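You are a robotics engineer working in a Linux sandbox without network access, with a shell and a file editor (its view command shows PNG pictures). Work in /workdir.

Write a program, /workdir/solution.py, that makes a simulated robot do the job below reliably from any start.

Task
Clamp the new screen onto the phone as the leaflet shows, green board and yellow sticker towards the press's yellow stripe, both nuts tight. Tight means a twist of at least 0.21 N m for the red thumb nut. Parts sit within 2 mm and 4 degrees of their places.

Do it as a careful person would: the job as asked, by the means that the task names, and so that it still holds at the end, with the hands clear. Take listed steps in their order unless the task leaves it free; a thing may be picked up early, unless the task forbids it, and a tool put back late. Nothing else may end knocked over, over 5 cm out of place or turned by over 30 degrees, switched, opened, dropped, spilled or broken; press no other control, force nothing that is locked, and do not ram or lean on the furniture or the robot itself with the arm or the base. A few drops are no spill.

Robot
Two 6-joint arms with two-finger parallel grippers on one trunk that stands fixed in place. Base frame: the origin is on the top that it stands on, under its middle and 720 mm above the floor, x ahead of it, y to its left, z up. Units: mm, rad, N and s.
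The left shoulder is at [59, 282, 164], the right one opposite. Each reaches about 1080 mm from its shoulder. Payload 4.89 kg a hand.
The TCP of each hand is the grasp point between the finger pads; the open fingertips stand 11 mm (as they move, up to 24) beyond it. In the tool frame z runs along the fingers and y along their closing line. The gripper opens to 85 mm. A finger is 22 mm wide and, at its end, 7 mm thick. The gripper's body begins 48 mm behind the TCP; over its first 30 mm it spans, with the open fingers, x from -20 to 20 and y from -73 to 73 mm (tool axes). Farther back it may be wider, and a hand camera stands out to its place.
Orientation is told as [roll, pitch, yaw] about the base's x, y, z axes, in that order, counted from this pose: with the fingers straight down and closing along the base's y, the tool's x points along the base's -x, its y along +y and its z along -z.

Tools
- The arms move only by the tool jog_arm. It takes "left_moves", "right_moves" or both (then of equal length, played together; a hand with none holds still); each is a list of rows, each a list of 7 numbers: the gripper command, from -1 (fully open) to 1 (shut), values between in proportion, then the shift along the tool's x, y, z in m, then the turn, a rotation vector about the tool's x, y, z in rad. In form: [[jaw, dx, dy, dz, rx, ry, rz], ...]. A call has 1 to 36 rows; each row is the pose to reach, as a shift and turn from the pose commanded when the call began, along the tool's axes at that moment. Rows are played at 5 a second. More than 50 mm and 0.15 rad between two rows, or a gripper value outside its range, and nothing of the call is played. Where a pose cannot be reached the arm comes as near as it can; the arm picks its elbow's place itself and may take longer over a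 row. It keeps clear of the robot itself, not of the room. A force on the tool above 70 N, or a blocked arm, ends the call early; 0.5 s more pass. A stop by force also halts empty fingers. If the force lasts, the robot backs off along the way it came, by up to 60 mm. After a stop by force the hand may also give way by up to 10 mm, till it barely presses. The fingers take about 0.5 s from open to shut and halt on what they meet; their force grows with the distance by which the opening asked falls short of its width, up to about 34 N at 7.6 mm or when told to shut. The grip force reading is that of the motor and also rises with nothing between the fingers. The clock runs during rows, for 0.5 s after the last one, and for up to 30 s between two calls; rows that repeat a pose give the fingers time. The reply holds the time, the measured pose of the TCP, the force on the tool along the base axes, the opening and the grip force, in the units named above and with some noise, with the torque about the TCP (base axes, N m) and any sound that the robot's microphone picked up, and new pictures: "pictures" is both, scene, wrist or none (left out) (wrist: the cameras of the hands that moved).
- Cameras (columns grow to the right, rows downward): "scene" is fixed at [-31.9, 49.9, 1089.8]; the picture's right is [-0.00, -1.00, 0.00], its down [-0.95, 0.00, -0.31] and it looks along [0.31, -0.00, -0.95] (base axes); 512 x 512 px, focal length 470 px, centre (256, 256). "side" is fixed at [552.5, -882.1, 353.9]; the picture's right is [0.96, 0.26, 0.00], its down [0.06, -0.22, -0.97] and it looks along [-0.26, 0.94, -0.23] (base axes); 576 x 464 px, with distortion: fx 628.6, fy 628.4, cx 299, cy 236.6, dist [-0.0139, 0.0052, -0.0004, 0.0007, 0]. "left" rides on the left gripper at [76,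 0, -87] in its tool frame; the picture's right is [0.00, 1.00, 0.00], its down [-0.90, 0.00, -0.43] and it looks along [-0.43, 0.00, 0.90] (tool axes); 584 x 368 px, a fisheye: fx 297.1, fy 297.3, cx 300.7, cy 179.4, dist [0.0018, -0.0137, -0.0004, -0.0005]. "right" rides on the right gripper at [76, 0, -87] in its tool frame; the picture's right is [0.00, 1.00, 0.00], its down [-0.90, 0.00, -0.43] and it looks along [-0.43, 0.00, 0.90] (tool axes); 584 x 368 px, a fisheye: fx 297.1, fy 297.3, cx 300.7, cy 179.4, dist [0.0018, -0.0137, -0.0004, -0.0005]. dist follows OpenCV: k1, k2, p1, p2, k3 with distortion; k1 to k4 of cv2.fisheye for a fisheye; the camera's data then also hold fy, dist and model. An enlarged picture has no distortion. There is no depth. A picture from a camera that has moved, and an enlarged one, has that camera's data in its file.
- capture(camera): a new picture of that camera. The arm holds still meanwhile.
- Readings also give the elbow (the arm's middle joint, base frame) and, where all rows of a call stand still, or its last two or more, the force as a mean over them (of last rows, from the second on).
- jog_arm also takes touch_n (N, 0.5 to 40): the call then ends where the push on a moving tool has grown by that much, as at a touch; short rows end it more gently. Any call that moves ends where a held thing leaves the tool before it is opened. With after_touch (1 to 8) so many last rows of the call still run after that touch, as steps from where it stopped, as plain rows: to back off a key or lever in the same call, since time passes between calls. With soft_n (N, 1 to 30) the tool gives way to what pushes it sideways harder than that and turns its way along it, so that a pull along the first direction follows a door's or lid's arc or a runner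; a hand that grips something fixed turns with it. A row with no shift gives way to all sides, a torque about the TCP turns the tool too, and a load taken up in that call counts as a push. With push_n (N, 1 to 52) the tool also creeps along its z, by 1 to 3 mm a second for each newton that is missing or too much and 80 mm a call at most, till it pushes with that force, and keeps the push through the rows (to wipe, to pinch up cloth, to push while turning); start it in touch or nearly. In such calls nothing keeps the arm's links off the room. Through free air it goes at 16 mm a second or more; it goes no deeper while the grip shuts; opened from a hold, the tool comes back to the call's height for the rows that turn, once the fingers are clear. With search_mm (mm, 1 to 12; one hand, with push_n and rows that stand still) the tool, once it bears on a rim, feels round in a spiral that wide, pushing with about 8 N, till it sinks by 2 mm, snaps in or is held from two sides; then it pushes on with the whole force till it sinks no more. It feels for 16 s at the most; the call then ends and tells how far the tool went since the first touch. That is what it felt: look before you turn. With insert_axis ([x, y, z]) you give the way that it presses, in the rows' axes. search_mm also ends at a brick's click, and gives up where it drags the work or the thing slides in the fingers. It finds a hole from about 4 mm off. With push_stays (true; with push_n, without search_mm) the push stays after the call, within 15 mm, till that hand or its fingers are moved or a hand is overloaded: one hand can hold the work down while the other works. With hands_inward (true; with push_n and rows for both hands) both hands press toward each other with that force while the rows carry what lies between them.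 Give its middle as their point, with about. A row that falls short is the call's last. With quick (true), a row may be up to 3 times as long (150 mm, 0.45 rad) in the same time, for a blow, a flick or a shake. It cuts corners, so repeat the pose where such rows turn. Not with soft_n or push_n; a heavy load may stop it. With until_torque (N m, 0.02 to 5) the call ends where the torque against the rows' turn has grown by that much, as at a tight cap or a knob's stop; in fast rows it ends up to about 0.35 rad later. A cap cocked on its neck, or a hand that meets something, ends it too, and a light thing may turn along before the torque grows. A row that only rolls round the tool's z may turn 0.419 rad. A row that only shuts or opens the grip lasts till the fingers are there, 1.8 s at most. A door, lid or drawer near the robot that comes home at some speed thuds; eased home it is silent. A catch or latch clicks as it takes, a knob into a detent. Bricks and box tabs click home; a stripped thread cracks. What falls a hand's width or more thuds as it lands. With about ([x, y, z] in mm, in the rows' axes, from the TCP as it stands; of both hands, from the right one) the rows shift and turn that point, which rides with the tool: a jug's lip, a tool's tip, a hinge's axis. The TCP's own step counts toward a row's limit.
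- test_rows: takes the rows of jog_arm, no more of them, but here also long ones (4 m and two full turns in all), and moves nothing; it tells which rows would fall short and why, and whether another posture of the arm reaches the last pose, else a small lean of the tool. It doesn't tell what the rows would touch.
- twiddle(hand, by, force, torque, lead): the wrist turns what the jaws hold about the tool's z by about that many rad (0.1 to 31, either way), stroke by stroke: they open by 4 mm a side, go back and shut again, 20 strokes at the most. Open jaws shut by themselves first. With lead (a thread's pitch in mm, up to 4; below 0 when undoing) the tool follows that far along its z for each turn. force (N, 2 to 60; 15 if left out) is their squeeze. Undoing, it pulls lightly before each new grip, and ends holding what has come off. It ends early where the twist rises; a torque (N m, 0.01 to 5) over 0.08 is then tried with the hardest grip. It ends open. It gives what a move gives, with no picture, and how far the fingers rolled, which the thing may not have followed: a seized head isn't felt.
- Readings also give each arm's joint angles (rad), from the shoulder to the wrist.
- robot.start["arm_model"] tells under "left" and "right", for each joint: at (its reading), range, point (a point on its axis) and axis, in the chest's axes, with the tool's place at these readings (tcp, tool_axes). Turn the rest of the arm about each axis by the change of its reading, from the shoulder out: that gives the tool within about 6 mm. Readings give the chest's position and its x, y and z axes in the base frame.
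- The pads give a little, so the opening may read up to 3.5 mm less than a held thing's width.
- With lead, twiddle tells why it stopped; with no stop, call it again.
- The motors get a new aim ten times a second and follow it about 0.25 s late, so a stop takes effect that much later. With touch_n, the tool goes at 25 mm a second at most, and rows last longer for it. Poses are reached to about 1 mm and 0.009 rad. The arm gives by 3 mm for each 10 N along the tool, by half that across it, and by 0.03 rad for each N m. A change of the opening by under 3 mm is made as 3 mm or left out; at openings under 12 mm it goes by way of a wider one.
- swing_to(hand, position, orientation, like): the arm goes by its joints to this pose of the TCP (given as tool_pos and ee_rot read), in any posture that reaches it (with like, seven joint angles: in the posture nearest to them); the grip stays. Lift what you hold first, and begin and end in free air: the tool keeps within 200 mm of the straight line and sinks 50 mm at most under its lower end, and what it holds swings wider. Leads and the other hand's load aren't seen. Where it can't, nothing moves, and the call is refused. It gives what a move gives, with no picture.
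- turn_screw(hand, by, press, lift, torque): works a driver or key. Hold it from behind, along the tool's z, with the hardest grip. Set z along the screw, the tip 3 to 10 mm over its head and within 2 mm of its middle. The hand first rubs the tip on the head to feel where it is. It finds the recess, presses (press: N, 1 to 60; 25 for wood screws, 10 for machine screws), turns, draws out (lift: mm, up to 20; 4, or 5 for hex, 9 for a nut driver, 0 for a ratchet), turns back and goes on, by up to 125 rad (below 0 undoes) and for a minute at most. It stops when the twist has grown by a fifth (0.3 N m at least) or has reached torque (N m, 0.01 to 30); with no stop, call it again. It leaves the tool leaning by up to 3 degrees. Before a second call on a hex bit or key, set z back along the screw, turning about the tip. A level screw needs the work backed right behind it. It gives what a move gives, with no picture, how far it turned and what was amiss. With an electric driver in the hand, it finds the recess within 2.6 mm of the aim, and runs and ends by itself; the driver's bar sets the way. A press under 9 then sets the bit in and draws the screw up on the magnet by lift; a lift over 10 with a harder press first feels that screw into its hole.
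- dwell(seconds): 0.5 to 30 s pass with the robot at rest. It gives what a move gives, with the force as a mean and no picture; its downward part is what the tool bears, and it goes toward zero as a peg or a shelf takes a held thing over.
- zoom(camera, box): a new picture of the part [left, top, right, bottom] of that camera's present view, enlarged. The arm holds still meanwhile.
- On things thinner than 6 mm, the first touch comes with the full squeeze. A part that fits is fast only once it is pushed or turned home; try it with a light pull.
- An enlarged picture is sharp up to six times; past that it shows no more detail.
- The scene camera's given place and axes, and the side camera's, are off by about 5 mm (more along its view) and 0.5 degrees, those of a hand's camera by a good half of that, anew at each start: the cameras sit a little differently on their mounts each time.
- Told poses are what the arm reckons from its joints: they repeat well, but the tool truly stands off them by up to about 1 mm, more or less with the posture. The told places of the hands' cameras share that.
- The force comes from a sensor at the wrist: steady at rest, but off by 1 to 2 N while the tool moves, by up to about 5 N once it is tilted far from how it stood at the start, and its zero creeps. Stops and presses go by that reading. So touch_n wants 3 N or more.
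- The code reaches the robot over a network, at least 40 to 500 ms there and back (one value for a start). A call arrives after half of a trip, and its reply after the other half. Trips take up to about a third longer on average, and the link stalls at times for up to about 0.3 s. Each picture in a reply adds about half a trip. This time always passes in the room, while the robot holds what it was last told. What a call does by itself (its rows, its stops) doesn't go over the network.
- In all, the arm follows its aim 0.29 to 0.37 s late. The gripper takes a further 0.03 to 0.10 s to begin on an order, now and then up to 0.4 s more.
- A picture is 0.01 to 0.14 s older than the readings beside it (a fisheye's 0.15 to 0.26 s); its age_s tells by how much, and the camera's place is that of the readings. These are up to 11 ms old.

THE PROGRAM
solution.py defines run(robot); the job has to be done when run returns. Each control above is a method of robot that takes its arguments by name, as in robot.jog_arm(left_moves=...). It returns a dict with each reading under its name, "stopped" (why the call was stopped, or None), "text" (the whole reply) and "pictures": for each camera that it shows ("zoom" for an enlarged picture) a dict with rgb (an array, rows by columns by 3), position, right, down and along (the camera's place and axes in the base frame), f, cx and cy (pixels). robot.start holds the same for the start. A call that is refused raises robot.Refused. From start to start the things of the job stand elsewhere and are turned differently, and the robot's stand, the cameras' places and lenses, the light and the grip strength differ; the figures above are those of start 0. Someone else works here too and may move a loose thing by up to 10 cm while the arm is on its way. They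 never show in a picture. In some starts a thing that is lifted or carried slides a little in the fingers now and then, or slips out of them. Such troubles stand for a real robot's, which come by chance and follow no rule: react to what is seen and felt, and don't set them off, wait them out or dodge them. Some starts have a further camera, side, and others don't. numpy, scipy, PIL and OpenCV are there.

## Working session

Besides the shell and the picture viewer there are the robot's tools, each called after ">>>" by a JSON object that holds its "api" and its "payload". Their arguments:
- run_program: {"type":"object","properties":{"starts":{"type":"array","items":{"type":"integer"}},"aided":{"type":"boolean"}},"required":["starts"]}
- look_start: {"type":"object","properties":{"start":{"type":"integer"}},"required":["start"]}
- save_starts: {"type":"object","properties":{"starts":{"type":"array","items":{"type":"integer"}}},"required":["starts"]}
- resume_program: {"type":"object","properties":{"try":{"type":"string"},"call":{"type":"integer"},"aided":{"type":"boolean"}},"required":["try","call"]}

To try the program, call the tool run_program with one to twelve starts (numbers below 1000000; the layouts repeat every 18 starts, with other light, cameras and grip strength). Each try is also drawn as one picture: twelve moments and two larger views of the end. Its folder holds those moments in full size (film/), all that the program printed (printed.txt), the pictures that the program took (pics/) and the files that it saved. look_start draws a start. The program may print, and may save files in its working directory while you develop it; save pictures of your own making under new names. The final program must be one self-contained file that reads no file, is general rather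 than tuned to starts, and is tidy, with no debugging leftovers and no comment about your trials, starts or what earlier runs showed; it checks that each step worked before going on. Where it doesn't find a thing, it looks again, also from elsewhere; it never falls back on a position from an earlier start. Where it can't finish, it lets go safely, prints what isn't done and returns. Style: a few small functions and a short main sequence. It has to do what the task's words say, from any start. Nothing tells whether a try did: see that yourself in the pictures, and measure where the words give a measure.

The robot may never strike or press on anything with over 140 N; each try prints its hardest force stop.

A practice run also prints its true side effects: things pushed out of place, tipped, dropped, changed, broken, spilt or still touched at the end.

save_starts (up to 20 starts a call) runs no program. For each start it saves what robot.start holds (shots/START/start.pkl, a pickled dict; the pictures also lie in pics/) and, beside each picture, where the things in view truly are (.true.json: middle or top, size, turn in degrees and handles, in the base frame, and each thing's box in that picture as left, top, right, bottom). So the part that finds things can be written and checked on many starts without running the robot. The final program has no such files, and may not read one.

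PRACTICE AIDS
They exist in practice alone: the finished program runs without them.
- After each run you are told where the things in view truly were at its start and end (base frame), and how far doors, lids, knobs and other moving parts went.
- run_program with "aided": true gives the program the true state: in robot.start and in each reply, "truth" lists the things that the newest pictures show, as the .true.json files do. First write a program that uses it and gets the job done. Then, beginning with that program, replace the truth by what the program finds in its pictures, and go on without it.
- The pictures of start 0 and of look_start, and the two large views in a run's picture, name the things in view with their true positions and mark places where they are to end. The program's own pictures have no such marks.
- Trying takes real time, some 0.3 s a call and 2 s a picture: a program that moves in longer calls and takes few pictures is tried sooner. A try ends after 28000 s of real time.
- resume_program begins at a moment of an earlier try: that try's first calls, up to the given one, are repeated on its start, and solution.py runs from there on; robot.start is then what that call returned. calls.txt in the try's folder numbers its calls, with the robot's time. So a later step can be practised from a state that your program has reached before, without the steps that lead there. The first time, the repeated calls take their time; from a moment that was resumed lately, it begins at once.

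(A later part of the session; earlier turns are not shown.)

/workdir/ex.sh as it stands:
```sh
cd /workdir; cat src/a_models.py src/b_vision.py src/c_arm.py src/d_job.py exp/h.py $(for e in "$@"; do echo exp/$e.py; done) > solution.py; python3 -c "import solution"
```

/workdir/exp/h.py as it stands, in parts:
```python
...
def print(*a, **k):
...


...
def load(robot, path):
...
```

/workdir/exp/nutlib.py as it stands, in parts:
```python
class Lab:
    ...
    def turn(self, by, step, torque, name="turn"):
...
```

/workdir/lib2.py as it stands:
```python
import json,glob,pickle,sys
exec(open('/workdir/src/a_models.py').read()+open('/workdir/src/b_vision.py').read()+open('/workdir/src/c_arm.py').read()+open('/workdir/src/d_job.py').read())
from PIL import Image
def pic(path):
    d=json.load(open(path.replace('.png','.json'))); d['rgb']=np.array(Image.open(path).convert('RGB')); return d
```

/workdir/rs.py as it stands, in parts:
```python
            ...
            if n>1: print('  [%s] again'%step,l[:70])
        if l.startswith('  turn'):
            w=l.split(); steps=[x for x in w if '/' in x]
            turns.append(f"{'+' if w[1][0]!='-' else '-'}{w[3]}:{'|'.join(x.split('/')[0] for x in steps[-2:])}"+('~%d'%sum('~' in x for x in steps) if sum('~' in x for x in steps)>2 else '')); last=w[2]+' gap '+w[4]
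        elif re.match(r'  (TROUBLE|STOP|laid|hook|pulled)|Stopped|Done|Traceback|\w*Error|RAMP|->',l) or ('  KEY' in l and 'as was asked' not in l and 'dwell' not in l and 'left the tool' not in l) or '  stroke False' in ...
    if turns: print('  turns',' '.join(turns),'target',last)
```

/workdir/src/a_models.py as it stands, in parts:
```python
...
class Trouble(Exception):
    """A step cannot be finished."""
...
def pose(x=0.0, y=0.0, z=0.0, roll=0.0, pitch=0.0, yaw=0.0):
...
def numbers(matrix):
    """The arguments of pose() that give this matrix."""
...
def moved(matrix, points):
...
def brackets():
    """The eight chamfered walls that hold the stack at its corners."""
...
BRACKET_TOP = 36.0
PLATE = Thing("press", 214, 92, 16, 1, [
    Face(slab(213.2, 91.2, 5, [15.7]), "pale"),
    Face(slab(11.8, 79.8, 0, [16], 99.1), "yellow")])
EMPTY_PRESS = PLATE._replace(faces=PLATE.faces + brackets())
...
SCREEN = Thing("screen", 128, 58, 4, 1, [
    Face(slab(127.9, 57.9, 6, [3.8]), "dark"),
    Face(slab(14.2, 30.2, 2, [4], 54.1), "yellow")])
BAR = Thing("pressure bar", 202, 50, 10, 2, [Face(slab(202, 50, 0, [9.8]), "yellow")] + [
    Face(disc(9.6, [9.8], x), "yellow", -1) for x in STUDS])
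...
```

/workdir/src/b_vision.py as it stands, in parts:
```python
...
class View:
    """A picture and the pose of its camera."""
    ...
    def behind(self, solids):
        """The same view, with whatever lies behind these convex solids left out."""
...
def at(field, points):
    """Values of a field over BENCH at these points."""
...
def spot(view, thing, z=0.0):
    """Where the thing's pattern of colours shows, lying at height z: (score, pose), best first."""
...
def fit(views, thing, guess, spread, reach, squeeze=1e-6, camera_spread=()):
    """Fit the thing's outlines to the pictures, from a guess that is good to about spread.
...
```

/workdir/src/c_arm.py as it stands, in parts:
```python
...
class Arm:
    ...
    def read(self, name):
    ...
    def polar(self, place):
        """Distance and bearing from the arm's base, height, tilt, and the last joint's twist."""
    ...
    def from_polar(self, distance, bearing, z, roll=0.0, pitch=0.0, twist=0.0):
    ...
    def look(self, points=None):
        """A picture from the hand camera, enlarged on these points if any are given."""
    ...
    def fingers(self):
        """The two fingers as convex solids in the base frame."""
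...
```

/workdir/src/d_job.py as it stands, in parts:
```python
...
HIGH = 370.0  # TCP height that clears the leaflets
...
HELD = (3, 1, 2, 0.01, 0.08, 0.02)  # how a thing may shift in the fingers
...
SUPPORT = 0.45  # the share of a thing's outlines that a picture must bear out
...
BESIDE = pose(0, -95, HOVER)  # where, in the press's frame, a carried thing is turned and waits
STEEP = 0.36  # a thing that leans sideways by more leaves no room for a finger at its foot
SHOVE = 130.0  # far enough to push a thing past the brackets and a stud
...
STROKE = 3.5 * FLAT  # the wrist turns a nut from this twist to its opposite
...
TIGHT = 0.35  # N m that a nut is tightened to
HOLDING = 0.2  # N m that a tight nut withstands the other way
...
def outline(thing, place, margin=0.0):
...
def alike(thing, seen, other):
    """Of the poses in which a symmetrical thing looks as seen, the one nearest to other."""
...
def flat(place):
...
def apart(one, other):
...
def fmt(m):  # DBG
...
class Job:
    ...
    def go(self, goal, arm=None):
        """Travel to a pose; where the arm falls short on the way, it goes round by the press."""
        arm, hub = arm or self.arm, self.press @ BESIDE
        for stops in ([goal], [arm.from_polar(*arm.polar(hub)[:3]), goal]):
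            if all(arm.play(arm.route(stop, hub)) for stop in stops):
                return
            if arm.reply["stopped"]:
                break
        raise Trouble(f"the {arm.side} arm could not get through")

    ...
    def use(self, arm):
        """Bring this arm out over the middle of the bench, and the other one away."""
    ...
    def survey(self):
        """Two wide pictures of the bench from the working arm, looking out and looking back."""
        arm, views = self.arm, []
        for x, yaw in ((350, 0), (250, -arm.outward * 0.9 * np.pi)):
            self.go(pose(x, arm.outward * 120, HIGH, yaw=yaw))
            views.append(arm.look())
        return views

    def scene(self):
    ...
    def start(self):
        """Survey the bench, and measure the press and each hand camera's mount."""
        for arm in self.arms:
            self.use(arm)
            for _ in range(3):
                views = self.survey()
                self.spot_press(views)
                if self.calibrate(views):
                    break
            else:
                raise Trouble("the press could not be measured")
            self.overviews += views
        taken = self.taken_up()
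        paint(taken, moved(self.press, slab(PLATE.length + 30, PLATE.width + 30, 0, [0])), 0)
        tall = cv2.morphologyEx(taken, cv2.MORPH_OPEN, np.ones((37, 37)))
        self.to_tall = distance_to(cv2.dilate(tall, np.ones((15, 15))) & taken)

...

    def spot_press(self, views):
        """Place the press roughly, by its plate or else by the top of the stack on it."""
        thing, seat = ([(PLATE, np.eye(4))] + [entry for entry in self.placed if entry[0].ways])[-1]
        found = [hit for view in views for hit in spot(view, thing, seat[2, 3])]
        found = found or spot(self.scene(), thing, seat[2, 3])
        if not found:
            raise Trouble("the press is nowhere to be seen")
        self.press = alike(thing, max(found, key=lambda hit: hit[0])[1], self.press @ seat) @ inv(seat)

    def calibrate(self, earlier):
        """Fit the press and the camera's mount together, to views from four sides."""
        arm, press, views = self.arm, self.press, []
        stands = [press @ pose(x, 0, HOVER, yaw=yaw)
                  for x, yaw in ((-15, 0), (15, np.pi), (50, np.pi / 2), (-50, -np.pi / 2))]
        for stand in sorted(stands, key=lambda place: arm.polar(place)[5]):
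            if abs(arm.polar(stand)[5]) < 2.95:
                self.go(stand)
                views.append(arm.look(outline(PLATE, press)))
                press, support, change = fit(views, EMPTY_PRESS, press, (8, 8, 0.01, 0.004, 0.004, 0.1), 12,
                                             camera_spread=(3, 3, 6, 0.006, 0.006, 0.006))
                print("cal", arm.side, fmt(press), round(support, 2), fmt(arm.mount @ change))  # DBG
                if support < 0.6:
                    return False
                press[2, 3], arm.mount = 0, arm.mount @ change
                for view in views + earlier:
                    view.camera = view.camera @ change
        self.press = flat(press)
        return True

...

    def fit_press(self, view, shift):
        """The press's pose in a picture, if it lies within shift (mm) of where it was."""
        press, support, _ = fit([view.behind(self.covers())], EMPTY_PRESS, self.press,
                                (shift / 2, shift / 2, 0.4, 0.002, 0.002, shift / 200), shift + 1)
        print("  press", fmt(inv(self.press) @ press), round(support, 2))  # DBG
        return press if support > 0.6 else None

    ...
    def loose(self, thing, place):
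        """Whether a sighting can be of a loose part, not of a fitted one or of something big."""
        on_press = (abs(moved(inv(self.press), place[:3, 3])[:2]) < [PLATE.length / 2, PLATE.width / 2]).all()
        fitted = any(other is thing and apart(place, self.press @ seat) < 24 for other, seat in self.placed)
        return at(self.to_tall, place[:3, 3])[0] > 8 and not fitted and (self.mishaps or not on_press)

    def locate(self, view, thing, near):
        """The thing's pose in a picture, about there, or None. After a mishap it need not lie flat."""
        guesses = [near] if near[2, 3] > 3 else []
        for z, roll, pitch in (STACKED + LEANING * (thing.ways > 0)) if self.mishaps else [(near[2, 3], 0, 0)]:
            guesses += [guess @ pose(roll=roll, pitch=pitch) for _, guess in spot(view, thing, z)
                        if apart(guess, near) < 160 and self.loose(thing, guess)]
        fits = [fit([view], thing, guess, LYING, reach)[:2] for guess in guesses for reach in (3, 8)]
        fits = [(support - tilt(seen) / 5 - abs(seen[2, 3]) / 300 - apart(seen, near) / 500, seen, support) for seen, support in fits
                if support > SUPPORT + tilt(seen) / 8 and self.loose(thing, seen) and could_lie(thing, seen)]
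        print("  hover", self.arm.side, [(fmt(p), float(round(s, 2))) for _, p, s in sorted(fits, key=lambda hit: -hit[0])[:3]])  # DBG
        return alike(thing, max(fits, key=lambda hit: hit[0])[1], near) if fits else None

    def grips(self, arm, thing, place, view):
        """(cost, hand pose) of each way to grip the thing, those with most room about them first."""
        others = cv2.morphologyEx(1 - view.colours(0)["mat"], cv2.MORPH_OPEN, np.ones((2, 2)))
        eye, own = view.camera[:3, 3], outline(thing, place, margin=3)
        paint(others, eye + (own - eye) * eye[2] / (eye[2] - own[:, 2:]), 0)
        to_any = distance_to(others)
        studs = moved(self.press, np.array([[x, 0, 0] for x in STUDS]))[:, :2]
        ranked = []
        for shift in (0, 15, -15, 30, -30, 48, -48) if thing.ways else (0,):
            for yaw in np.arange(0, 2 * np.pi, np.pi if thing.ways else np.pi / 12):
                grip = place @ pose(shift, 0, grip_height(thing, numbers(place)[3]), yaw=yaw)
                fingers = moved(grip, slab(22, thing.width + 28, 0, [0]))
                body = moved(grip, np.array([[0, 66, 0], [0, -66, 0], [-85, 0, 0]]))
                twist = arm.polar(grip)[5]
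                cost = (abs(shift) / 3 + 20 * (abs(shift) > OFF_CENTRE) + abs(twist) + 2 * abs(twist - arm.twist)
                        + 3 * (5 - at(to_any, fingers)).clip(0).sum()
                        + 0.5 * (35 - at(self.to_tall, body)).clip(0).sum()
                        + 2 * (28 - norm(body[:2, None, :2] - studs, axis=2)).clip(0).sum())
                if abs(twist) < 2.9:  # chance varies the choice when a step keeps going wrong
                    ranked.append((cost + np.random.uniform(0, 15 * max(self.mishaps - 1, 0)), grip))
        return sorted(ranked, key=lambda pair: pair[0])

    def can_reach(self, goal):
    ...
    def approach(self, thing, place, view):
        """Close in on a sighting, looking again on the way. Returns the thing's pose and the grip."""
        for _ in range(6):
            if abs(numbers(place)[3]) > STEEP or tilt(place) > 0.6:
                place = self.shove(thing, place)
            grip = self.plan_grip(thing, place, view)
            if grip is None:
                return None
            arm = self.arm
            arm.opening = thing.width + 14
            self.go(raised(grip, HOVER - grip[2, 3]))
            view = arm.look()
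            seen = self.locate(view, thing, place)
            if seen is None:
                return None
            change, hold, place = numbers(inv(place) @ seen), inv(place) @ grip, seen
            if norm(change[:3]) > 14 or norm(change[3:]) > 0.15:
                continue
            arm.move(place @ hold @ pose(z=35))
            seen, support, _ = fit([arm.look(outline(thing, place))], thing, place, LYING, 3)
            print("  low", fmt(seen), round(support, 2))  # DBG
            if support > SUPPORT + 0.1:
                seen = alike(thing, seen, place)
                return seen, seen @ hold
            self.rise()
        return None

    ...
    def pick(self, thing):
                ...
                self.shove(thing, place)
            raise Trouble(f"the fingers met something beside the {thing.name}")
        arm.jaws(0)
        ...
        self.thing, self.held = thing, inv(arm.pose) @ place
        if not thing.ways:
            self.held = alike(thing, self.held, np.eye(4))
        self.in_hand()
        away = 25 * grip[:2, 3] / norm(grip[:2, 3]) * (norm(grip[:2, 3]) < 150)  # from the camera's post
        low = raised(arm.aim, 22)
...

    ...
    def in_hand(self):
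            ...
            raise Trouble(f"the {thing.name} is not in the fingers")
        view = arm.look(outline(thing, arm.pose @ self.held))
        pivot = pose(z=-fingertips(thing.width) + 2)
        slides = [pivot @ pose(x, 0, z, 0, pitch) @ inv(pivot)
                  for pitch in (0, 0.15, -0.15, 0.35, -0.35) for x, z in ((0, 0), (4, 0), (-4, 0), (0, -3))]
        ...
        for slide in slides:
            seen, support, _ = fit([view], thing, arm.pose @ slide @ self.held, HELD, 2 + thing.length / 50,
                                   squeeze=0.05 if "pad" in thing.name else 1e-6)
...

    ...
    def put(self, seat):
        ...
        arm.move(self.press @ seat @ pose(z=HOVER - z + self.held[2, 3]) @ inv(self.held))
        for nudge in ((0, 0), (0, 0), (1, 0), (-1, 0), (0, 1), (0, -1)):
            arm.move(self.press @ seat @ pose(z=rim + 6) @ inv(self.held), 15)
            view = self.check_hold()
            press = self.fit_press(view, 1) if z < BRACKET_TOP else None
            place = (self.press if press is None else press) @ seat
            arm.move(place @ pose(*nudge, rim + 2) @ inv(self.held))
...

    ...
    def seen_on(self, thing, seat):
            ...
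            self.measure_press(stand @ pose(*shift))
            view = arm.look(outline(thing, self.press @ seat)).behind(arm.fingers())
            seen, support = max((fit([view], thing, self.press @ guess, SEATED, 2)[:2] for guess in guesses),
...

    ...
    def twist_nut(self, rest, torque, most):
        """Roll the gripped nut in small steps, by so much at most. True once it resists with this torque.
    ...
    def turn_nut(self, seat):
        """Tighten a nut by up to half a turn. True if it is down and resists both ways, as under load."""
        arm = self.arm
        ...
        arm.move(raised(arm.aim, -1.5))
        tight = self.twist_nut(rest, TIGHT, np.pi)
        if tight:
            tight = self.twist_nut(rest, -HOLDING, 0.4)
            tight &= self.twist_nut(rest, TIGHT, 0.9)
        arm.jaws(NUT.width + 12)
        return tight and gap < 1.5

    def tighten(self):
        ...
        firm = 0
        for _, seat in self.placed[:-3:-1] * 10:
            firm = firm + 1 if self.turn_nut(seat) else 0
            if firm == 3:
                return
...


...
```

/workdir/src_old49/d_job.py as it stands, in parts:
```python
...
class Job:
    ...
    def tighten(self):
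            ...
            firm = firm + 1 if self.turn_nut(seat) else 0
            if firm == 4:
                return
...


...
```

View /tmp/m2.png

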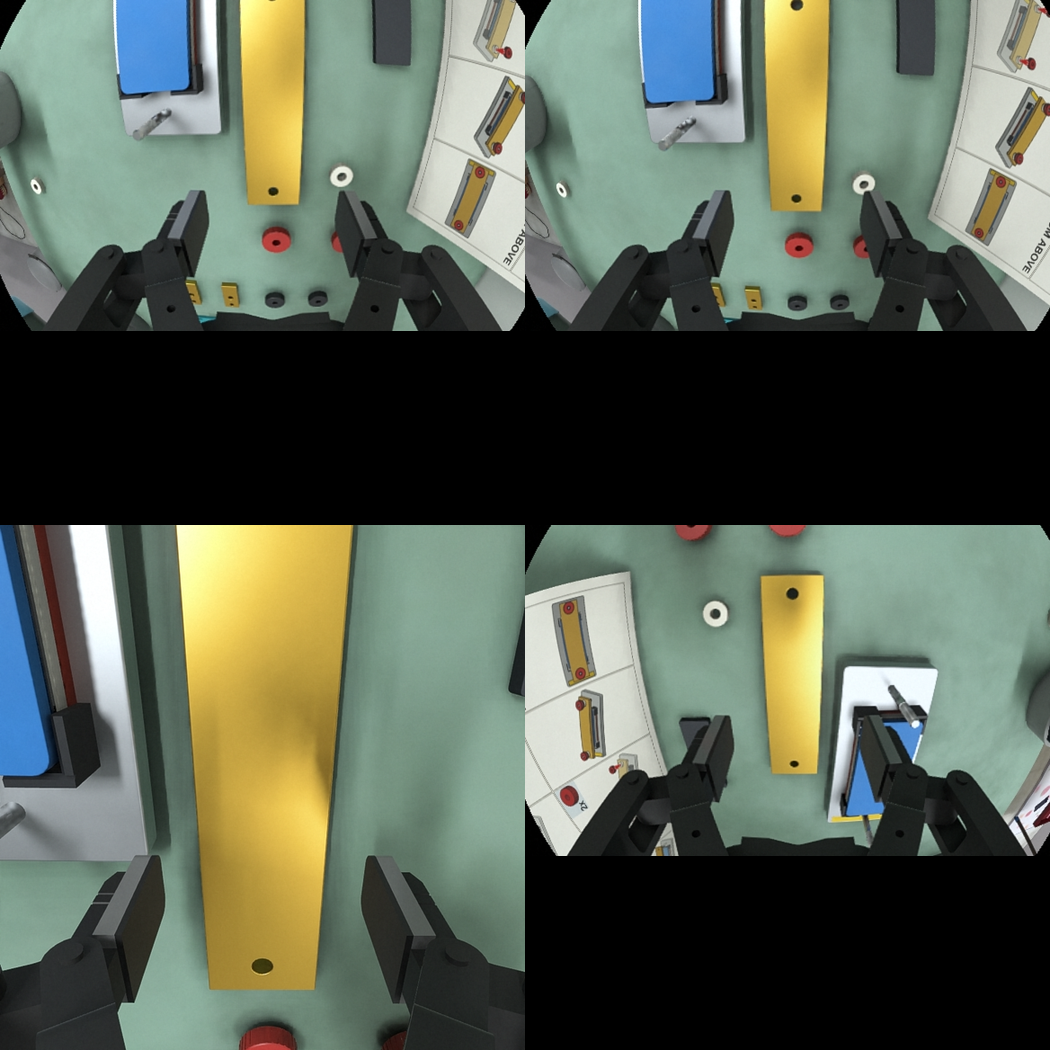

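```bash
cd /workdir && cat > /tmp/t2.py <<'E'
exec(open('/workdir/lib2.py').read())
import os,time
for run in sorted(glob.glob('/workdir/runs/041_*')+glob.glob('/workdir/runs/028_*')+glob.glob('/workdir/runs/023_*')):
    fs=[f for f in sorted(glob.glob(run+'/pics/*.png')) if re.search(r'(left|right)\.png',f) and not f.split('/')[-1].startswith('000')][:4] if (re:=__import__('re')) else 0
    print(run.split('/')[-1])
    for f in fs+[run+'/pics/000_scene.png']:
        v=View(pic(f)); out=[]
        for sc,p in spot(v,PLATE):
            q,s,_=fit([v],EMPTY_PRESS,p,(8,8,5,0.01,0.01,0.1),8)
            n=numbers(p); m=numbers(q)
            out.append(f'({n[0]:.0f},{n[1]:.0f},{np.degrees(n[5]):.0f}) {sc:.2f} s{s:.2f}')
        print('   ',f.split('/')[-1][:-4],' | '.join(out))
E
python3 /tmp/t2.py
```

```text
023_start0
    009_left (272,60,90) 0.65 s0.74 | (690,-16,-175) 0.29 s0.07 | (494,88,-175) 0.23 s0.10
    013_left (274,60,90) 0.65 s0.71
    039_right (268,64,90) 0.56 s0.80 | (688,-32,175) 0.41 s0.09 | (698,330,15) 0.24 s0.05 | (492,32,-165) 0.23 s0.10
    043_right (276,60,90) 0.54 s0.79
    000_scene (274,54,90) 0.69 s0.65 | (692,-42,180) 0.39 s0.14 | (504,22,-170) 0.24 s0.08
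023_start13
    009_left (270,60,90) 0.65 s0.77 | (688,204,155) 0.29 s0.09 | (490,46,175) 0.25 s0.09 | (690,-36,165) 0.23 s0.10
    013_left (276,60,90) 0.62 s0.77
    040_right (274,58,90) 0.54 s0.78 | (672,-98,180) 0.43 s0.21 | (488,74,-175) 0.25 s0.09 | (474,-76,165) 0.24 s0.09
    044_right (274,60,90) 0.47 s0.72
    000_scene (272,46,90) 0.53 s0.57 | (672,-120,180) 0.37 s0.10 | (490,62,-175) 0.26 s0.10 | (474,-90,165) 0.24 s0.06
023_start17
    008_left (268,54,90) 0.59 s0.80 | (682,-232,175) 0.29 s0.09 | (696,134,165) 0.28 s0.10 | (480,-104,175) 0.25 s0.09
    012_left (272,62,90) 0.63 s0.71
    039_right (268,60,90) 0.43 s0.61 | (690,-200,175) 0.40 s0.12 | (490,8,175) 0.25 s0.09
    043_right (298,78,-35) 0.42 s0.05
    000_scene (272,60,90) 0.71 s0.80 | (686,-194,180) 0.39 s0.18 | (698,142,15) 0.25 s0.03 | (486,-50,175) 0.25 s0.09
023_start6
    010_left (626,-236,180) 0.32 s0.06 | (468,158,130) 0.32 s0.04 | (232,10,85) 0.32 s0.19 | (636,120,165) 0.27 s0.08
    015_left (226,8,90) 0.62 s0.68
    041_right (628,-212,180) 0.35 s0.11 | (478,156,135) 0.34 s0.04 | (250,80,70) 0.30 s0.04
    046_right (226,8,90) 0.42 s0.60 | (470,174,135) 0.23 s0.04
    000_scene (228,12,90) 0.67 s0.70 | (484,172,135) 0.33 s0.06 | (238,286,-55) 0.30 s0.11 | (638,-210,180) 0.30 s0.07
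028_start11
    009_left (268,58,90) 0.63 s0.74 | (690,226,165) 0.26 s0.11 | (494,84,175) 0.24 s0.09 | (688,-42,15) 0.22 s0.05
    013_left (274,64,90) 0.53 s0.69
    040_right (270,60,90) 0.44 s0.73 | (694,-96,0) 0.41 s0.18 | (490,-24,175) 0.24 s0.08 | (486,128,-165) 0.24 s0.11
    044_right (272,60,90) 0.42 s0.63
    000_scene (272,54,90) 0.73 s0.66 | (696,-118,0) 0.34 s0.09 | (498,82,175) 0.26 s0.11 | (694,218,165) 0.22 s0.07
028_start16
    010_left (270,112,90) 0.51 s0.70 | (686,-22,180) 0.32 s0.10 | (498,130,180) 0.27 s0.12
    014_left (274,112,90) 0.56 s0.66
    040_right (686,-22,180) 0.44 s0.07 | (274,106,90) 0.39 s0.64 | (496,128,-175) 0.28 s0.06 | (490,-22,165) 0.22 s0.06
    044_right (292,54,-30) 0.40 s0.04 | (470,168,-155) 0.21 s0.06
    000_scene (270,102,90) 0.59 s0.72 | (678,-26,180) 0.40 s0.17 | (498,120,180) 0.27 s0.10
028_start2
    008_left (646,-286,180) 0.34 s0.09 | (232,14,85) 0.34 s0.66 | (644,64,165) 0.28 s0.08 | (444,90,175) 0.24 s0.09
    012_left (224,4,90) 0.62 s0.68 | (418,-70,155) 0.24 s0.04
    038_right (644,-264,180) 0.34 s0.10 | (224,10,90) 0.32 s0.66 | (440,88,180) 0.24 s0.07
    042_right (226,6,90) 0.48 s0.64
    000_scene (218,12,90) 0.63 s0.77 | (438,86,175) 0.23 s0.11 | (94,-338,5) 0.22 s0.06
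028_start3
    009_left (274,8,90) 0.60 s0.80 | (696,188,165) 0.29 s0.12 | (488,34,180) 0.23 s0.07
    013_left (266,10,90) 0.63 s0.77
    038_right (274,10,90) 0.56 s0.73 | (694,-128,180) 0.41 s0.19 | (486,24,175) 0.24 s0.09 | (694,226,165) 0.23 s0.14
    042_right (272,10,90) 0.46 s0.64
    000_scene (264,0,90) 0.72 s0.69 | (674,-136,180) 0.37 s0.20 | (478,26,180) 0.24 s0.10
028_start6
    010_left (628,-236,180) 0.32 s0.07 | (468,158,130) 0.32 s0.04 | (636,120,165) 0.28 s0.07 | (236,10,85) 0.27 s0.25
    015_left (226,8,90) 0.63 s0.66
    041_right (628,-210,180) 0.35 s0.09 | (476,156,135) 0.34 s0.05 | (234,8,95) 0.31 s0.26
    046_right (226,8,90) 0.42 s0.60 | (470,174,135) 0.22 s0.03
    000_scene (228,12,90) 0.67 s0.70 | (484,172,135) 0.33 s0.06 | (238,286,-55) 0.30 s0.11 | (638,-210,180) 0.30 s0.07
028_start8
    010_left (270,56,90) 0.65 s0.78 | (490,112,180) 0.29 s0.11 | (668,204,165) 0.28 s0.10 | (466,-38,160) 0.23 s0.06
    014_left (274,62,90) 0.64 s0.79 | (274,258,-90) 0.25 s0.15
    041_right (274,56,90) 0.47 s0.60 | (676,-126,180) 0.42 s0.17 | (494,108,180) 0.31 s0.14 | (470,-44,160) 0.24 s0.04
    045_right (274,62,90) 0.42 s0.61 | (472,162,-155) 0.22 s0.06
    000_scene (270,56,90) 0.54 s0.67 | (662,-124,180) 0.33 s0.18 | (490,110,180) 0.30 s0.08 | (468,-42,160) 0.23 s0.04
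041_start1
    009_left (232,6,85) 0.33 s0.20 | (640,-200,180) 0.28 s0.06 | (642,160,165) 0.27 s0.09 | (448,66,180) 0.24 s0.08
    013_left (222,12,90) 0.50 s0.53
    041_right (630,-178,175) 0.37 s0.18 | (226,6,90) 0.30 s0.63 | (442,50,175) 0.26 s0.11
    045_right (240,-48,0) 0.42 s0.11 | (240,102,-20) 0.20 s0.05
    000_scene (222,4,90) 0.43 s0.59 | (630,-166,180) 0.27 s0.21 | (444,60,180) 0.27 s0.09
041_start10
    008_left (230,8,85) 0.30 s0.21 | (440,66,180) 0.26 s0.09 | (622,-80,180) 0.24 s0.05 | (628,250,165) 0.22 s0.16
    012_left (222,12,90) 0.63 s0.55
    041_right (626,-74,180) 0.42 s0.20 | (250,20,-35) 0.30 s0.06 | (446,-46,180) 0.26 s0.09 | (630,274,165) 0.21 s0.11
    045_right (220,8,90) 0.47 s0.55 | (422,100,-160) 0.20 s0.06
    000_scene (218,8,90) 0.70 s0.81 | (622,-86,180) 0.35 s0.20 | (436,-44,180) 0.26 s0.10 | (420,106,-160) 0.21 s0.05
041_start12
    009_left (274,60,90) 0.55 s0.71 | (684,-234,175) 0.33 s0.07 | (698,112,155) 0.28 s0.09 | (498,-26,-175) 0.25 s0.11
    013_left (270,60,90) 0.60 s0.65
    042_right (274,58,90) 0.45 s0.64 | (682,-206,175) 0.38 s0.09 | (498,-28,-175) 0.28 s0.11
    046_right (286,24,35) 0.42 s0.06
    000_scene (272,60,90) 0.56 s0.68 | (672,-208,175) 0.34 s0.13 | (496,-30,-175) 0.27 s0.12
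041_start15
    009_left (232,6,85) 0.35 s0.82 | (636,156,165) 0.28 s0.11 | (634,-196,180) 0.27 s0.08 | (442,114,180) 0.26 s0.12
    013_left (222,12,90) 0.60 s0.76 | (410,-48,150) 0.20 s0.04
    041_right (634,-182,175) 0.37 s0.14 | (234,6,95) 0.30 s0.25 | (442,110,180) 0.28 s0.12 | (428,-40,165) 0.20 s0.11
    045_right (224,12,90) 0.46 s0.64 | (438,136,-170) 0.22 s0.06
    000_scene (238,14,90) 0.50 s0.72 | (458,122,180) 0.27 s0.09
041_start4
    009_left (250,62,70) 0.37 s0.07 | (530,154,-175) 0.31 s0.16 | (628,-224,180) 0.30 s0.08
    013_left (224,10,90) 0.63 s0.55
    042_right (252,50,75) 0.37 s0.07 | (620,-206,170) 0.36 s0.20 | (480,84,135) 0.32 s0.06
    046_right (224,4,90) 0.47 s0.63 | (512,178,-155) 0.24 s0.08
    000_scene (228,12,90) 0.62 s0.65 | (536,160,-170) 0.32 s0.16 | (626,-210,170) 0.25 s0.19
041_start5
    009_left (272,66,90) 0.50 s0.63 | (662,-224,165) 0.28 s0.06 | (690,154,165) 0.27 s0.10 | (494,160,-170) 0.27 s0.15
    013_left (272,64,90) 0.51 s0.61 | (272,260,-90) 0.21 s0.11
    042_right (268,66,90) 0.52 s0.70 | (676,-184,175) 0.41 s0.09 | (498,140,180) 0.27 s0.13
    046_right (270,62,90) 0.42 s0.57
    000_scene (278,52,90) 0.58 s0.65 | (676,-190,175) 0.39 s0.19 | (500,148,-170) 0.27 s0.08
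041_start7
    008_left (264,66,90) 0.64 s0.71 | (682,234,165) 0.26 s0.10 | (462,-50,-170) 0.25 s0.05 | (682,-32,165) 0.22 s0.09
    012_left (280,56,90) 0.63 s0.71
    041_right (270,62,90) 0.49 s0.74 | (670,-98,180) 0.43 s0.21 | (470,-86,175) 0.26 s0.05 | (686,256,165) 0.21 s0.12
    045_right (250,60,-15) 0.49 s0.10
    000_scene (270,62,90) 0.62 s0.77 | (666,-106,180) 0.39 s0.20 | (472,-84,175) 0.25 s0.11 | (680,230,165) 0.22 s0.13
041_start9
    009_left (280,62,90) 0.60 s0.69 | (692,244,15) 0.26 s0.04 | (678,-10,15) 0.22 s0.07 | (486,52,180) 0.21 s0.08
    013_left (266,54,90) 0.63 s0.71
    042_right (274,56,90) 0.45 s0.69 | (694,-74,180) 0.42 s0.18 | (696,266,165) 0.22 s0.13 | (480,42,180) 0.21 s0.09
    046_right (272,60,90) 0.42 s0.65
    000_scene (260,76,90) 0.52 s0.68 | (670,-32,180) 0.27 s0.09 | (466,62,180) 0.20 s0.06
```

```bash
cd /workdir && for d in runs/041_*; do echo "## $d"; awk '/===== collar/,/  turn /' $d/log.txt | grep -E '=====|down|in hand|seated' | awk '/=====/{printf "\n%s",$0; next} /in hand/{h=$3" "$4" "$5" p"$8; next} /down/{printf "\n     %s %s %s %s  hand %s",$2,$3,$4,$5,h; next} /seated/{printf "  SEEN %s %s %s",$2,$3,$4}'; echo; done | grep -v '^$' | cut -c1-150
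```

```text
## runs/041_start1
## runs/041_start10
===== collar 550.3  SEEN [0.29 -0.12 5.34  SEEN [0.47 -0.22 3.45  SEEN [1.08 0.28 2.28
     False [0.44 -0.11 0.18  hand [0.23 -0.10 -23.92 p-2.13  SEEN [0.15 0.34 0.25
===== collar 634.1
     True [0.20 0.33 -0.29  hand [0.63 -0.10 -26.78 p0.66  SEEN [-0.48 0.19 0.08
===== thumb nut 672.5
     False [1.00 0.41 6.51  hand [1.70 -0.10 -28.77 p-2.55  SEEN [0.03 -0.00 7.34  SEEN [-0.29 0.04 7.86
===== thumb nut 836.1
     False [-0.17 -0.67 8.20  hand [-0.53 -0.09 -27.40 p-0.14  SEEN [-0.10 -0.08 7.65  SEEN [-0.20 -0.14 7.94  SEEN [-0.43 -0.11 0.99
## runs/041_start12
## runs/041_start15
===== collar 379.8
     True [-0.03 -0.35 -0.00  hand [0.22 -0.12 -26.71 p-0.64  SEEN [-0.03 -0.04 0.31
===== collar 444.5
     True [0.47 -0.15 -0.25  hand [0.04 -0.15 -26.15 p-3.43  SEEN [-0.54 0.11 0.38
===== thumb nut 480.2
     False [-0.48 -0.33 7.67  hand [0.16 -0.07 -27.23 p-1.16  SEEN [-0.01 0.08 7.66  SEEN [-0.08 0.06 7.80
===== thumb nut 608.9
     False [0.53 -0.53 16.31  hand [1.00 -0.22 -28.08 p-1.58
     False [-0.45 -0.20 16.91  hand [1.01 -0.24 -28.07 p-1.63
     False [1.48 -0.46 6.67  hand [1.32 -0.20 -28.10 p-2.90  SEEN [0.09 -0.10 7.54  SEEN [0.04 -0.24 7.67  SEEN [0.04 -0.27 0.46
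## runs/041_start4
===== collar 571.7
     True [-0.54 0.30 0.06  hand [0.83 0.04 -27.14 p-0.49  SEEN [-0.78 0.30 1.00
===== collar 612.7
     True [0.13 -0.46 0.51  hand [0.11 0.04 -27.09 p-1.14  SEEN [-0.27 -0.30 0.95
===== thumb nut 657.3
     False [-0.43 0.10 8.48  hand [-0.92 -0.02 -26.81 p0.65  SEEN [0.06 -0.07 7.73  SEEN [0.09 -0.09 7.69
===== thumb nut 837.1
     False [-0.31 0.34 16.36  hand [0.28 -0.06 -27.54 p-0.05
     False [-0.11 0.19 7.88  hand [0.33 -0.13 -27.22 p-0.33  SEEN [-0.09 -0.09 7.73  SEEN [-0.09 -0.18 7.90  SEEN [-0.19 -0.10 0.68
## runs/041_start5
===== collar 391.7
     True [-0.01 -0.28 -0.45  hand [0.59 0.23 -27.15 p-0.92  SEEN [-0.23 -0.18 0.08
===== collar 458.2
     False [0.34 0.36 25.33  hand [0.92 0.17 -26.86 p-1.26
     False [-0.60 -0.09 26.36  hand [0.96 0.15 -26.92 p-1.33
     True [0.38 0.25 -0.12  hand [0.63 0.13 -26.92 p1.00  SEEN [-0.32 -0.15 0.45
===== thumb nut 508.8
     False [-0.53 0.10 7.59  hand [-2.54 0.27 -27.04 p1.63  SEEN [-0.09 0.19 7.71  SEEN [0.05 -0.02 7.49
===== thumb nut 637.9
     False [1.06 -0.04 7.42  hand [0.06 0.22 -27.48 p-1.15  SEEN [-0.03 0.01 7.76  SEEN [-0.45 -0.07 8.08  SEEN [-0.02 -0.05 0.26
## runs/041_start7
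===== collar 544.2
     True [-0.33 -0.06 -0.60  hand [0.28 -0.01 -26.80 p-0.79  SEEN [-0.11 -0.13 0.23
===== collar 580.7
     False [-0.02 -0.11 24.85  hand [0.75 -0.04 -27.45 p-0.97
     False [0.21 0.29 -0.56  hand [0.78 -0.02 -27.75 p-0.34  SEEN [-0.55 -0.06 0.71
===== thumb nut 634.7
     False [-0.59 -0.29 7.72  hand [-0.50 0.05 -26.98 p-0.18  SEEN [-0.27 0.04 8.00  SEEN [-0.43 0.12 7.99
===== thumb nut 783.3
     False [0.23 0.10 16.20  hand [1.41 -0.07 -27.39 p-1.04
     False [0.43 0.05 16.11  hand [1.41 -0.12 -27.38 p-1.01
     False [1.19 -0.22 6.66  hand [1.43 -0.20 -27.22 p-1.84  SEEN [0.19 0.22 7.10  SEEN [-0.07 0.15 7.45  SEEN [0.04 -0.11 0.44
## runs/041_start9
===== collar 791.1
     True [0.04 0.01 -0.62  hand [0.20 -0.04 -27.12 p-0.81  SEEN [-0.28 0.17 0.16
===== collar 860.8
     False [-0.08 -0.02 24.99  hand [0.44 -0.06 -27.61 p-2.04
     False [0.08 -0.16 24.99  hand [0.45 -0.07 -27.61 p-2.05
     True [0.57 0.03 -0.22  hand [0.13 -0.01 -27.33 p-1.12  SEEN [0.01 0.00 0.19
===== thumb nut 915.5
     False [-0.51 -0.46 7.87  hand [0.19 0.01 -26.93 p0.11  SEEN [-0.14 0.04 7.80  SEEN [-0.24 0.07 7.55
===== thumb nut 1057.3
     False [0.42 -0.11 16.02  hand [0.92 -0.10 -27.67 p-1.03
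     False [0.03 0.28 15.85  hand [0.99 -0.14 -27.74 p-1.10
     False [1.10 -0.56 6.50  hand [1.11 -0.20 -27.59 p-1.96  SEEN [0.15 0.00 7.35  SEEN [-0.07 -0.07 7.38  SEEN [-0.06 -0.06 0.54
```

```bash
cd /workdir && python3 tl.py 050 12 | cut -c1-330; python3 tl.py 049 12 | cut -c1-330
```

```text
## 050_start15
RAMP 1  -> [178, 217]
VAR 0
   - 0.65 [178,217] | (35,0~) 7 12 18 15 14 31 20 23 25 30 27 38 [7,216] | -19 -27  | 36 [5,216]
   + 0.98 [5,216] |NO (31,0~) 7 9 7 6 8 7 8 9 10 10 2 2 [21,39]
   - 0.13 [49,39] | 5 5 25 15 7 5~ 18~ 13~ 37~ [13,47] | -1 -2 -3 -3 -36  | 37 [13,48]
   + 0.41 [13,48] | (13,0~) 4 1 1 0 6 3 7 5 5 8 5 48 [23,346] |NO -9 -9 -7 -6 -6 -8 -6 -3 -8 -1 [26,8] | 3 3 7 35 [27,346]
   - 0.08 [27,346] | (24,11~) 18~ 18 17~ 7 17 17 3 -4 34~ 33 33~ 35 [319,20] | 0 1 -5 -22  | 40 [319,20]
   + 0.49 [319,20] | (13,0~) 31 30 28 22 20 24 21 17 10 7 12 42 [317,20] | -14 -28  | 43 [317,20]
   - 0.06 [317,20] | 38 [317,21] | -1 7 -38~  | 45 [317,20]
RAMP 1 -10/2 -9/2 -1/2 0/2 3/2 -12/2 -> [316, 21]
RAMP 0 7/2 5/2 -21/2 -32/2 -47/3 -40/3 -> [319, 22]
VAR 1
   - -0.12 [319,22] | 33 37 [319,22] | -4 -7 -3 -1 -2 -35  | 37 [319,22]
   + 0.63 [319,22] | 34 30 29 23 24 22 19 17 8 4 21 41 [319,22] | -36  | 45 [319,22]
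   - 0.02 [319,22] | 36 [319,22] | -10 -8 4 10 -27  | 42 [319,22]
RAMP 1 -15/1 -4/1 -9/1 -12/1 -8/1 -5/1 -> [320, 23]
RAMP 0 -13/2 -12/2 -9/2 -7/2 1/2 2/2 -> [322, 24]
VAR 2
   - 0.23 [322,24] | 35 [322,23] | -11 -4 2 4 3 -30  | 45 [322,23]
   + 0.54 [322,23] | 31 29 25 20 19 13 10 1 36 [322,23] | -33  | 40 [322,23]
   - 0.16 [322,23] | 34 30 28 27 22 17 16 17 14 8 -9 54 [322,23] | -16 -42  | 45 [322,23]
RAMP 1 -14/2 -15/2 -14/2 -14/2 -9/2 -9/2 -> [322, 24]
RAMP 0 -13/2 -16/2 -4/2 -10/3 -11/3 2/3 -> [325, 25]
VAR 3
   - 0.1 [325,25] | 24 11 16 14 6 -3 41 [325,25] | -3 -23  | 43 [325,25]
   + 0.74 [325,25] | 26 26 23 20 17 14 8 18 38 [325,25] | -38  | 47 [325,25]
   - 0.06 [325,25] | 16 23 20 13 14 5 30 43 [325,25] | -15 -25  | 46 [325,25]
RAMP 1 -20/1 -14/1 -14/1 -14/1 -11/1 -3/1 -> [325, 26]
RAMP 0 -24/3 -17/3 -18/4 -5/4 -14/4 -12/4 -> [328, 26]
Done
## 049_start4
RAMP 0  -> [148, 328]
RAMP 0  -> [90, 328]
RAMP 0  -> [42, 328]
   + 4.28 0.85[42,328][42,83]33333245453654444567365646457101318172121212526303137
   + 0.41 -0.28[42,83][42,80]1714-339
RAMP 1 -22/1 -24/2 -21/4 -20/6 -> [42, 131]
   + 1.21 -0.16[42,131][42,79]810101715619182227273334322940
   + 5.04 3.95[42,79][115,80]74568966798698791061112121091111108107126135811912128789
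   + 5.04 2.97[115,80][204,118]6!6884-459118!984111196!1174!74!76898875!866899988!6136
   + 5.05 2.12[204,118][279,131]6886777811111110101010168111112910118111412912151614151515717141516!1216131518
   + 3.05 0.99[279,131][107,131]181717131612181720161916171812232217252121231620192020222722252622231628202916243029171725201719302812192949
   + 0.34 0.13[107,131][107,131]5-354
   + 0.5 0.37[107,131][107,131]30201812-262
RAMP 1  -> [107, 132]
RAMP 1  -> [108, 133]
RAMP 1  -> [140, 86]
   + 0.59 0.78[140,86][108,86]0-1-1254
   + 0.44 0.56[108,86][108,86]211914077
RAMP 0 -5/1 -4/3 -2/5 -4/7 -> [159, 85]
   + 1.25 0.61[159,85][107,85]22422222013-371
Done
```

```bash
cd /workdir && cp -r src src_old50 && python3 - <<'E'
p='src/d_job.py'; s=open(p).read()
def rep(a,b):
    global s
    assert s.count(a)==1,(s.count(a),a)
    s=s.replace(a,b)
rep('''            if arm.reply["stopped"]:
                break
        raise Trouble(f"the {arm.side} arm could not get through")''','''            if arm.reply["stopped"]:
                break
        raise Trouble(f"the {arm.side} arm {arm.reply['stopped'] or 'could not get through'}")''')
rep('''            self.go(pose(x, arm.outward * 120, HIGH, yaw=yaw))''','''            self.go(pose(x, arm.outward * (120 - self.mishaps % 3 * 30), HIGH, yaw=yaw))''')
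rep('''            for _ in range(3):
                views = self.survey()
                self.spot_press(views)
                if self.calibrate(views):
                    break''','''            for self.mishaps in range(3):
                views = self.survey()
                if self.spot_press(views) and self.calibrate(views):
                    break''')
a=s.index('    def spot_press'); b=s.index('    def calibrate')
s=s[:a]+'''    def spot_press(self, views):
        """Place the press roughly, by its plate or else by the top of the stack on it. False if unseen."""
        thing, seat = ([(PLATE, np.eye(4))] + [entry for entry in self.placed if entry[0].ways])[-1]
        for tried in (views, [self.scene()]):
            found = [fit([view], thing, guess, (8, 8, 4, 0.01, 0.01, 0.1), 8)[:2]
                     for view in tried for _, guess in spot(view, thing, seat[2, 3])]
            print("  spot press", [(fmt(p), float(round(s, 2))) for p, s in found])  # DBG
            place, support = max(found, key=lambda hit: hit[1], default=(None, 0))
            if support > 0.35:
                self.press = flat(alike(thing, place, self.press @ seat) @ inv(seat))
                return True
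        return False

'''+s[b:]
rep('''    def fit_press(self, view, shift):''','''    def backdrop(self, thing):
        """The solids against which a thing shows no outline."""
        return [moved(self.press, face.points) for face in brackets()] if thing is SCREEN else []

    def on_press(self, points):
        return (abs(moved(inv(self.press), points)[..., :2]) < [PLATE.length / 2, PLATE.width / 2]).all(-1).any()

    def fit_press(self, view, shift):''')
rep('''        on_press = (abs(moved(inv(self.press), place[:3, 3])[:2]) < [PLATE.length / 2, PLATE.width / 2]).all()
        fitted = any(other is thing and apart(place, self.press @ seat) < 24 for other, seat in self.placed)
        return at(self.to_tall, place[:3, 3])[0] > 8 and not fitted and (self.mishaps or not on_press)''',
'''        fitted = any(other is thing and apart(place, self.press @ seat) < 24 for other, seat in self.placed)
        middle = place[:3, 3]
        return at(self.to_tall, middle)[0] > 8 and not fitted and (self.mishaps or not self.on_press(middle))''')
rep('''        guesses = [near] if near[2, 3] > 3 else []
''','''        guesses = [near]
        slides = (0, 15, -15) if thing is BAR else (0,)  # its end may lie outside the picture
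''')
rep('''            guesses += [guess @ pose(roll=roll, pitch=pitch) for _, guess in spot(view, thing, z)
                        if apart(guess, near) < 160 and self.loose(thing, guess)]''','''            guesses += [guess @ pose(x, roll=roll, pitch=pitch) for _, guess in spot(view, thing, z) for x in slides
                        if apart(guess, near) < 160 and self.loose(thing, guess)]''')
rep('''                        + 3 * (5 - at(to_any, fingers)).clip(0).sum()
''','''                        + 3 * (5 - at(to_any, fingers)).clip(0).sum()
                        + 30 * (self.on_press(fingers) and place[2, 3] < PLATE.height - 3)
''')
rep('''                        self.use(arm)
                        if self.can_reach(grip):''','''                        self.use(arm)
                        if arm.aim[2, 3] > HIGH - 50:  # lower down it reaches farther
                            self.go(arm.from_polar(*arm.polar(self.press @ BESIDE)[:3], twist=arm.twist))
                        if self.can_reach(grip):''')
rep('''            if support > SUPPORT + 0.1:
                seen = alike(thing, seen, place)''','''            if support > (0.55 if self.mishaps else 0.7):
                seen = alike(thing, seen, place)''')
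rep('''        view = arm.look(outline(thing, arm.pose @ self.held))
        pivot''','''        view = arm.look(outline(thing, arm.pose @ self.held))
        clear = view.behind(self.backdrop(thing))
        pivot''')
rep('''fit([view], thing, arm.pose @ slide @ self.held, HELD''','''fit([clear], thing, arm.pose @ slide @ self.held, HELD''')
rep('''view = arm.look(outline(thing, self.press @ seat)).behind(arm.fingers())''','''view = arm.look(outline(thing, self.press @ seat)).behind(arm.fingers() + self.backdrop(thing))''')
rep('''        for nudge in ((0, 0), (0, 0), (1, 0), (-1, 0), (0, 1), (0, -1)):''','''        for nudge in NUDGES:''')
rep('''            press = self.fit_press(view, 1) if z < BRACKET_TOP else None
''','''            if not thing.ways:
                view = arm.look(outline(PLATE, self.press))
            press = None if thing is BAR else self.fit_press(view, 1.5)
''')
rep('''STEEP = 0.36''','''NUDGES = [(0, 0), (0, 0), (1, 0), (-1, 0), (0, 1), (0, -1), (1, 1), (1, -1), (-1, 1), (-1, -1)]  # if it sticks
STEEP = 0.36''')
rep('''        """Tighten a nut by up to half a turn. True if it is down and resists both ways, as under load."""''','''        """Tighten a nut by up to half a turn. True if it was down already and resists both ways."""''')
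rep('''        tight = self.twist_nut(rest, TIGHT, np.pi)
        if tight:
            tight = self.twist_nut(rest, -HOLDING, 0.4)
            tight &= self.twist_nut(rest, TIGHT, 0.9)
''','''        tight = self.twist_nut(rest, TIGHT, np.pi)
        if tight:
            tight = STROKE - arm.twist < 1.2
            tight &= self.twist_nut(rest, -HOLDING, 0.4)
            tight &= self.twist_nut(rest, TIGHT, 0.9)
''')
rep('''self.placed[:-3:-1] * 10:''','''self.placed[:-3:-1] * 14:''')
rep('''            if firm == 3:''','''            if firm == 4:''')
open(p,'w').write(s)
E
grep -n "spot_press" src/d_job.py; cat > /tmp/t2.py <<'E'
exec(open('/workdir/lib2.py').read())
import os,time,re
for run in sorted(glob.glob('/workdir/runs/041_*')+glob.glob('/workdir/runs/028_*')+glob.glob('/workdir/runs/023_*')):
    fs=[f for f in sorted(glob.glob(run+'/pics/*.png')) if re.search(r'(left|right)\.png',f) and not f.split('/')[-1].startswith('000')][:4]
    o=[]
    for g in (fs[:2],fs[2:],[run+'/pics/000_scene.png']):
        r=[]
        for f in g:
            v=View(pic(f))
            for sc,p in spot(v,PLATE):
                q,s,_=fit([v],PLATE,p,(8,8,4,0.01,0.01,0.1),8); r.append((s,numbers(q)))
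        r.sort(key=lambda t:-t[0]); b=r[0]
        false=[s for s,n in r if norm(n[:2]-b[1][:2])>20 or abs(n[5]-b[1][5])>0.2]
        o.append(f'({b[1][0]:.0f},{b[1][1]:.0f},{b[1][2]:.0f},{np.degrees(b[1][5]):.0f}) {b[0]:.2f}/{max(false+[0]):.2f}')
    print(run.split('/')[-1],' | '.join(o))
E
python3 /tmp/t2.py
```

```text
142:                if self.spot_press(views) and self.calibrate(views):
156:    def spot_press(self, views):
221:                self.spot_press(self.survey())
023_start0 (272,61,1,90) 0.87/0.18 | (268,61,6,90) 0.90/0.18 | (273,54,8,91) 0.88/0.34
023_start13 (269,60,-0,90) 0.89/0.17 | (273,60,-2,90) 0.90/0.32 | (272,46,5,90) 0.80/0.28
023_start17 (269,55,2,90) 0.85/0.16 | (269,57,8,90) 0.87/0.31 | (272,61,4,90) 0.88/0.22
023_start6 (218,10,2,90) 0.90/0.15 | (225,8,-0,90) 0.84/0.24 | (228,13,5,90) 0.90/0.17
028_start11 (268,59,0,90) 0.87/0.20 | (270,60,2,90) 0.88/0.27 | (275,55,-5,90) 0.84/0.15
028_start16 (270,112,-0,90) 0.86/0.17 | (274,111,-8,90) 0.89/0.24 | (268,102,6,90) 0.89/0.23
028_start2 (224,15,-5,90) 0.91/0.24 | (225,7,-2,90) 0.85/0.17 | (219,13,-3,90) 0.91/0.16
028_start3 (275,8,-1,90) 0.86/0.18 | (273,9,3,90) 0.89/0.30 | (262,0,8,90) 0.88/0.32
028_start6 (226,9,3,90) 0.74/0.16 | (225,8,-0,90) 0.83/0.24 | (228,13,5,90) 0.90/0.17
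028_start8 (273,61,-1,90) 0.85/0.24 | (274,60,4,90) 0.86/0.33 | (270,56,1,90) 0.89/0.32
041_start1 (224,8,2,90) 0.71/0.18 | (221,7,-4,90) 0.78/0.29 | (222,5,3,90) 0.85/0.31
041_start10 (220,8,1,90) 0.87/0.22 | (219,9,1,90) 0.79/0.31 | (220,9,-2,90) 0.93/0.34
041_start12 (270,61,1,90) 0.83/0.17 | (273,60,-1,90) 0.89/0.17 | (272,60,-2,90) 0.90/0.32
041_start15 (223,6,-3,90) 0.91/0.17 | (224,13,1,90) 0.85/0.29 | (237,14,3,90) 0.87/0.13
041_start4 (224,12,2,90) 0.67/0.29 | (223,5,-3,90) 0.82/0.29 | (228,12,0,90) 0.88/0.29
041_start5 (271,64,-2,90) 0.79/0.22 | (269,62,10,90) 0.89/0.32 | (279,53,-1,90) 0.83/0.30
041_start7 (280,58,5,90) 0.86/0.22 | (271,63,-1,90) 0.90/0.32 | (272,64,-2,90) 0.96/0.32
041_start9 (279,63,-3,90) 0.83/0.16 | (273,58,-3,90) 0.90/0.34 | (258,75,5,90) 0.85/0.16
```

```bash
cd /workdir && sed -i 's/            if support > 0.35:/            if support > SUPPORT:/' src/d_job.py && python3 - <<'E'
s=open('/workdir/rs.py').read()
a=s.index("        if l.startswith('  turn')"); b=s.index("        elif re.match")
s=s[:a]+"""        if l.startswith('  turn'):
            turns.append(l.split()[1][0].replace('8','+')+l.split()[2]+':')
        elif l.startswith('   twist'):
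            w=l.split(); st=[x for x in w[3:] if re.match(r'-?\\d+~?$',x)]; c=sum('~' in x for x in st)
            turns[-1]+=('' if w[2]=='yes' else 'N')+str(len(st))+(f'~{c}' if c>2 else '')+','
"""+s[b:]
s=s.replace("print('  turns',' '.join(turns),'target',last)","print('  turns',' '.join(turns))")
open('/workdir/rs.py','w').write(s)
E
bash ex.sh
```

```text
(no output)
```

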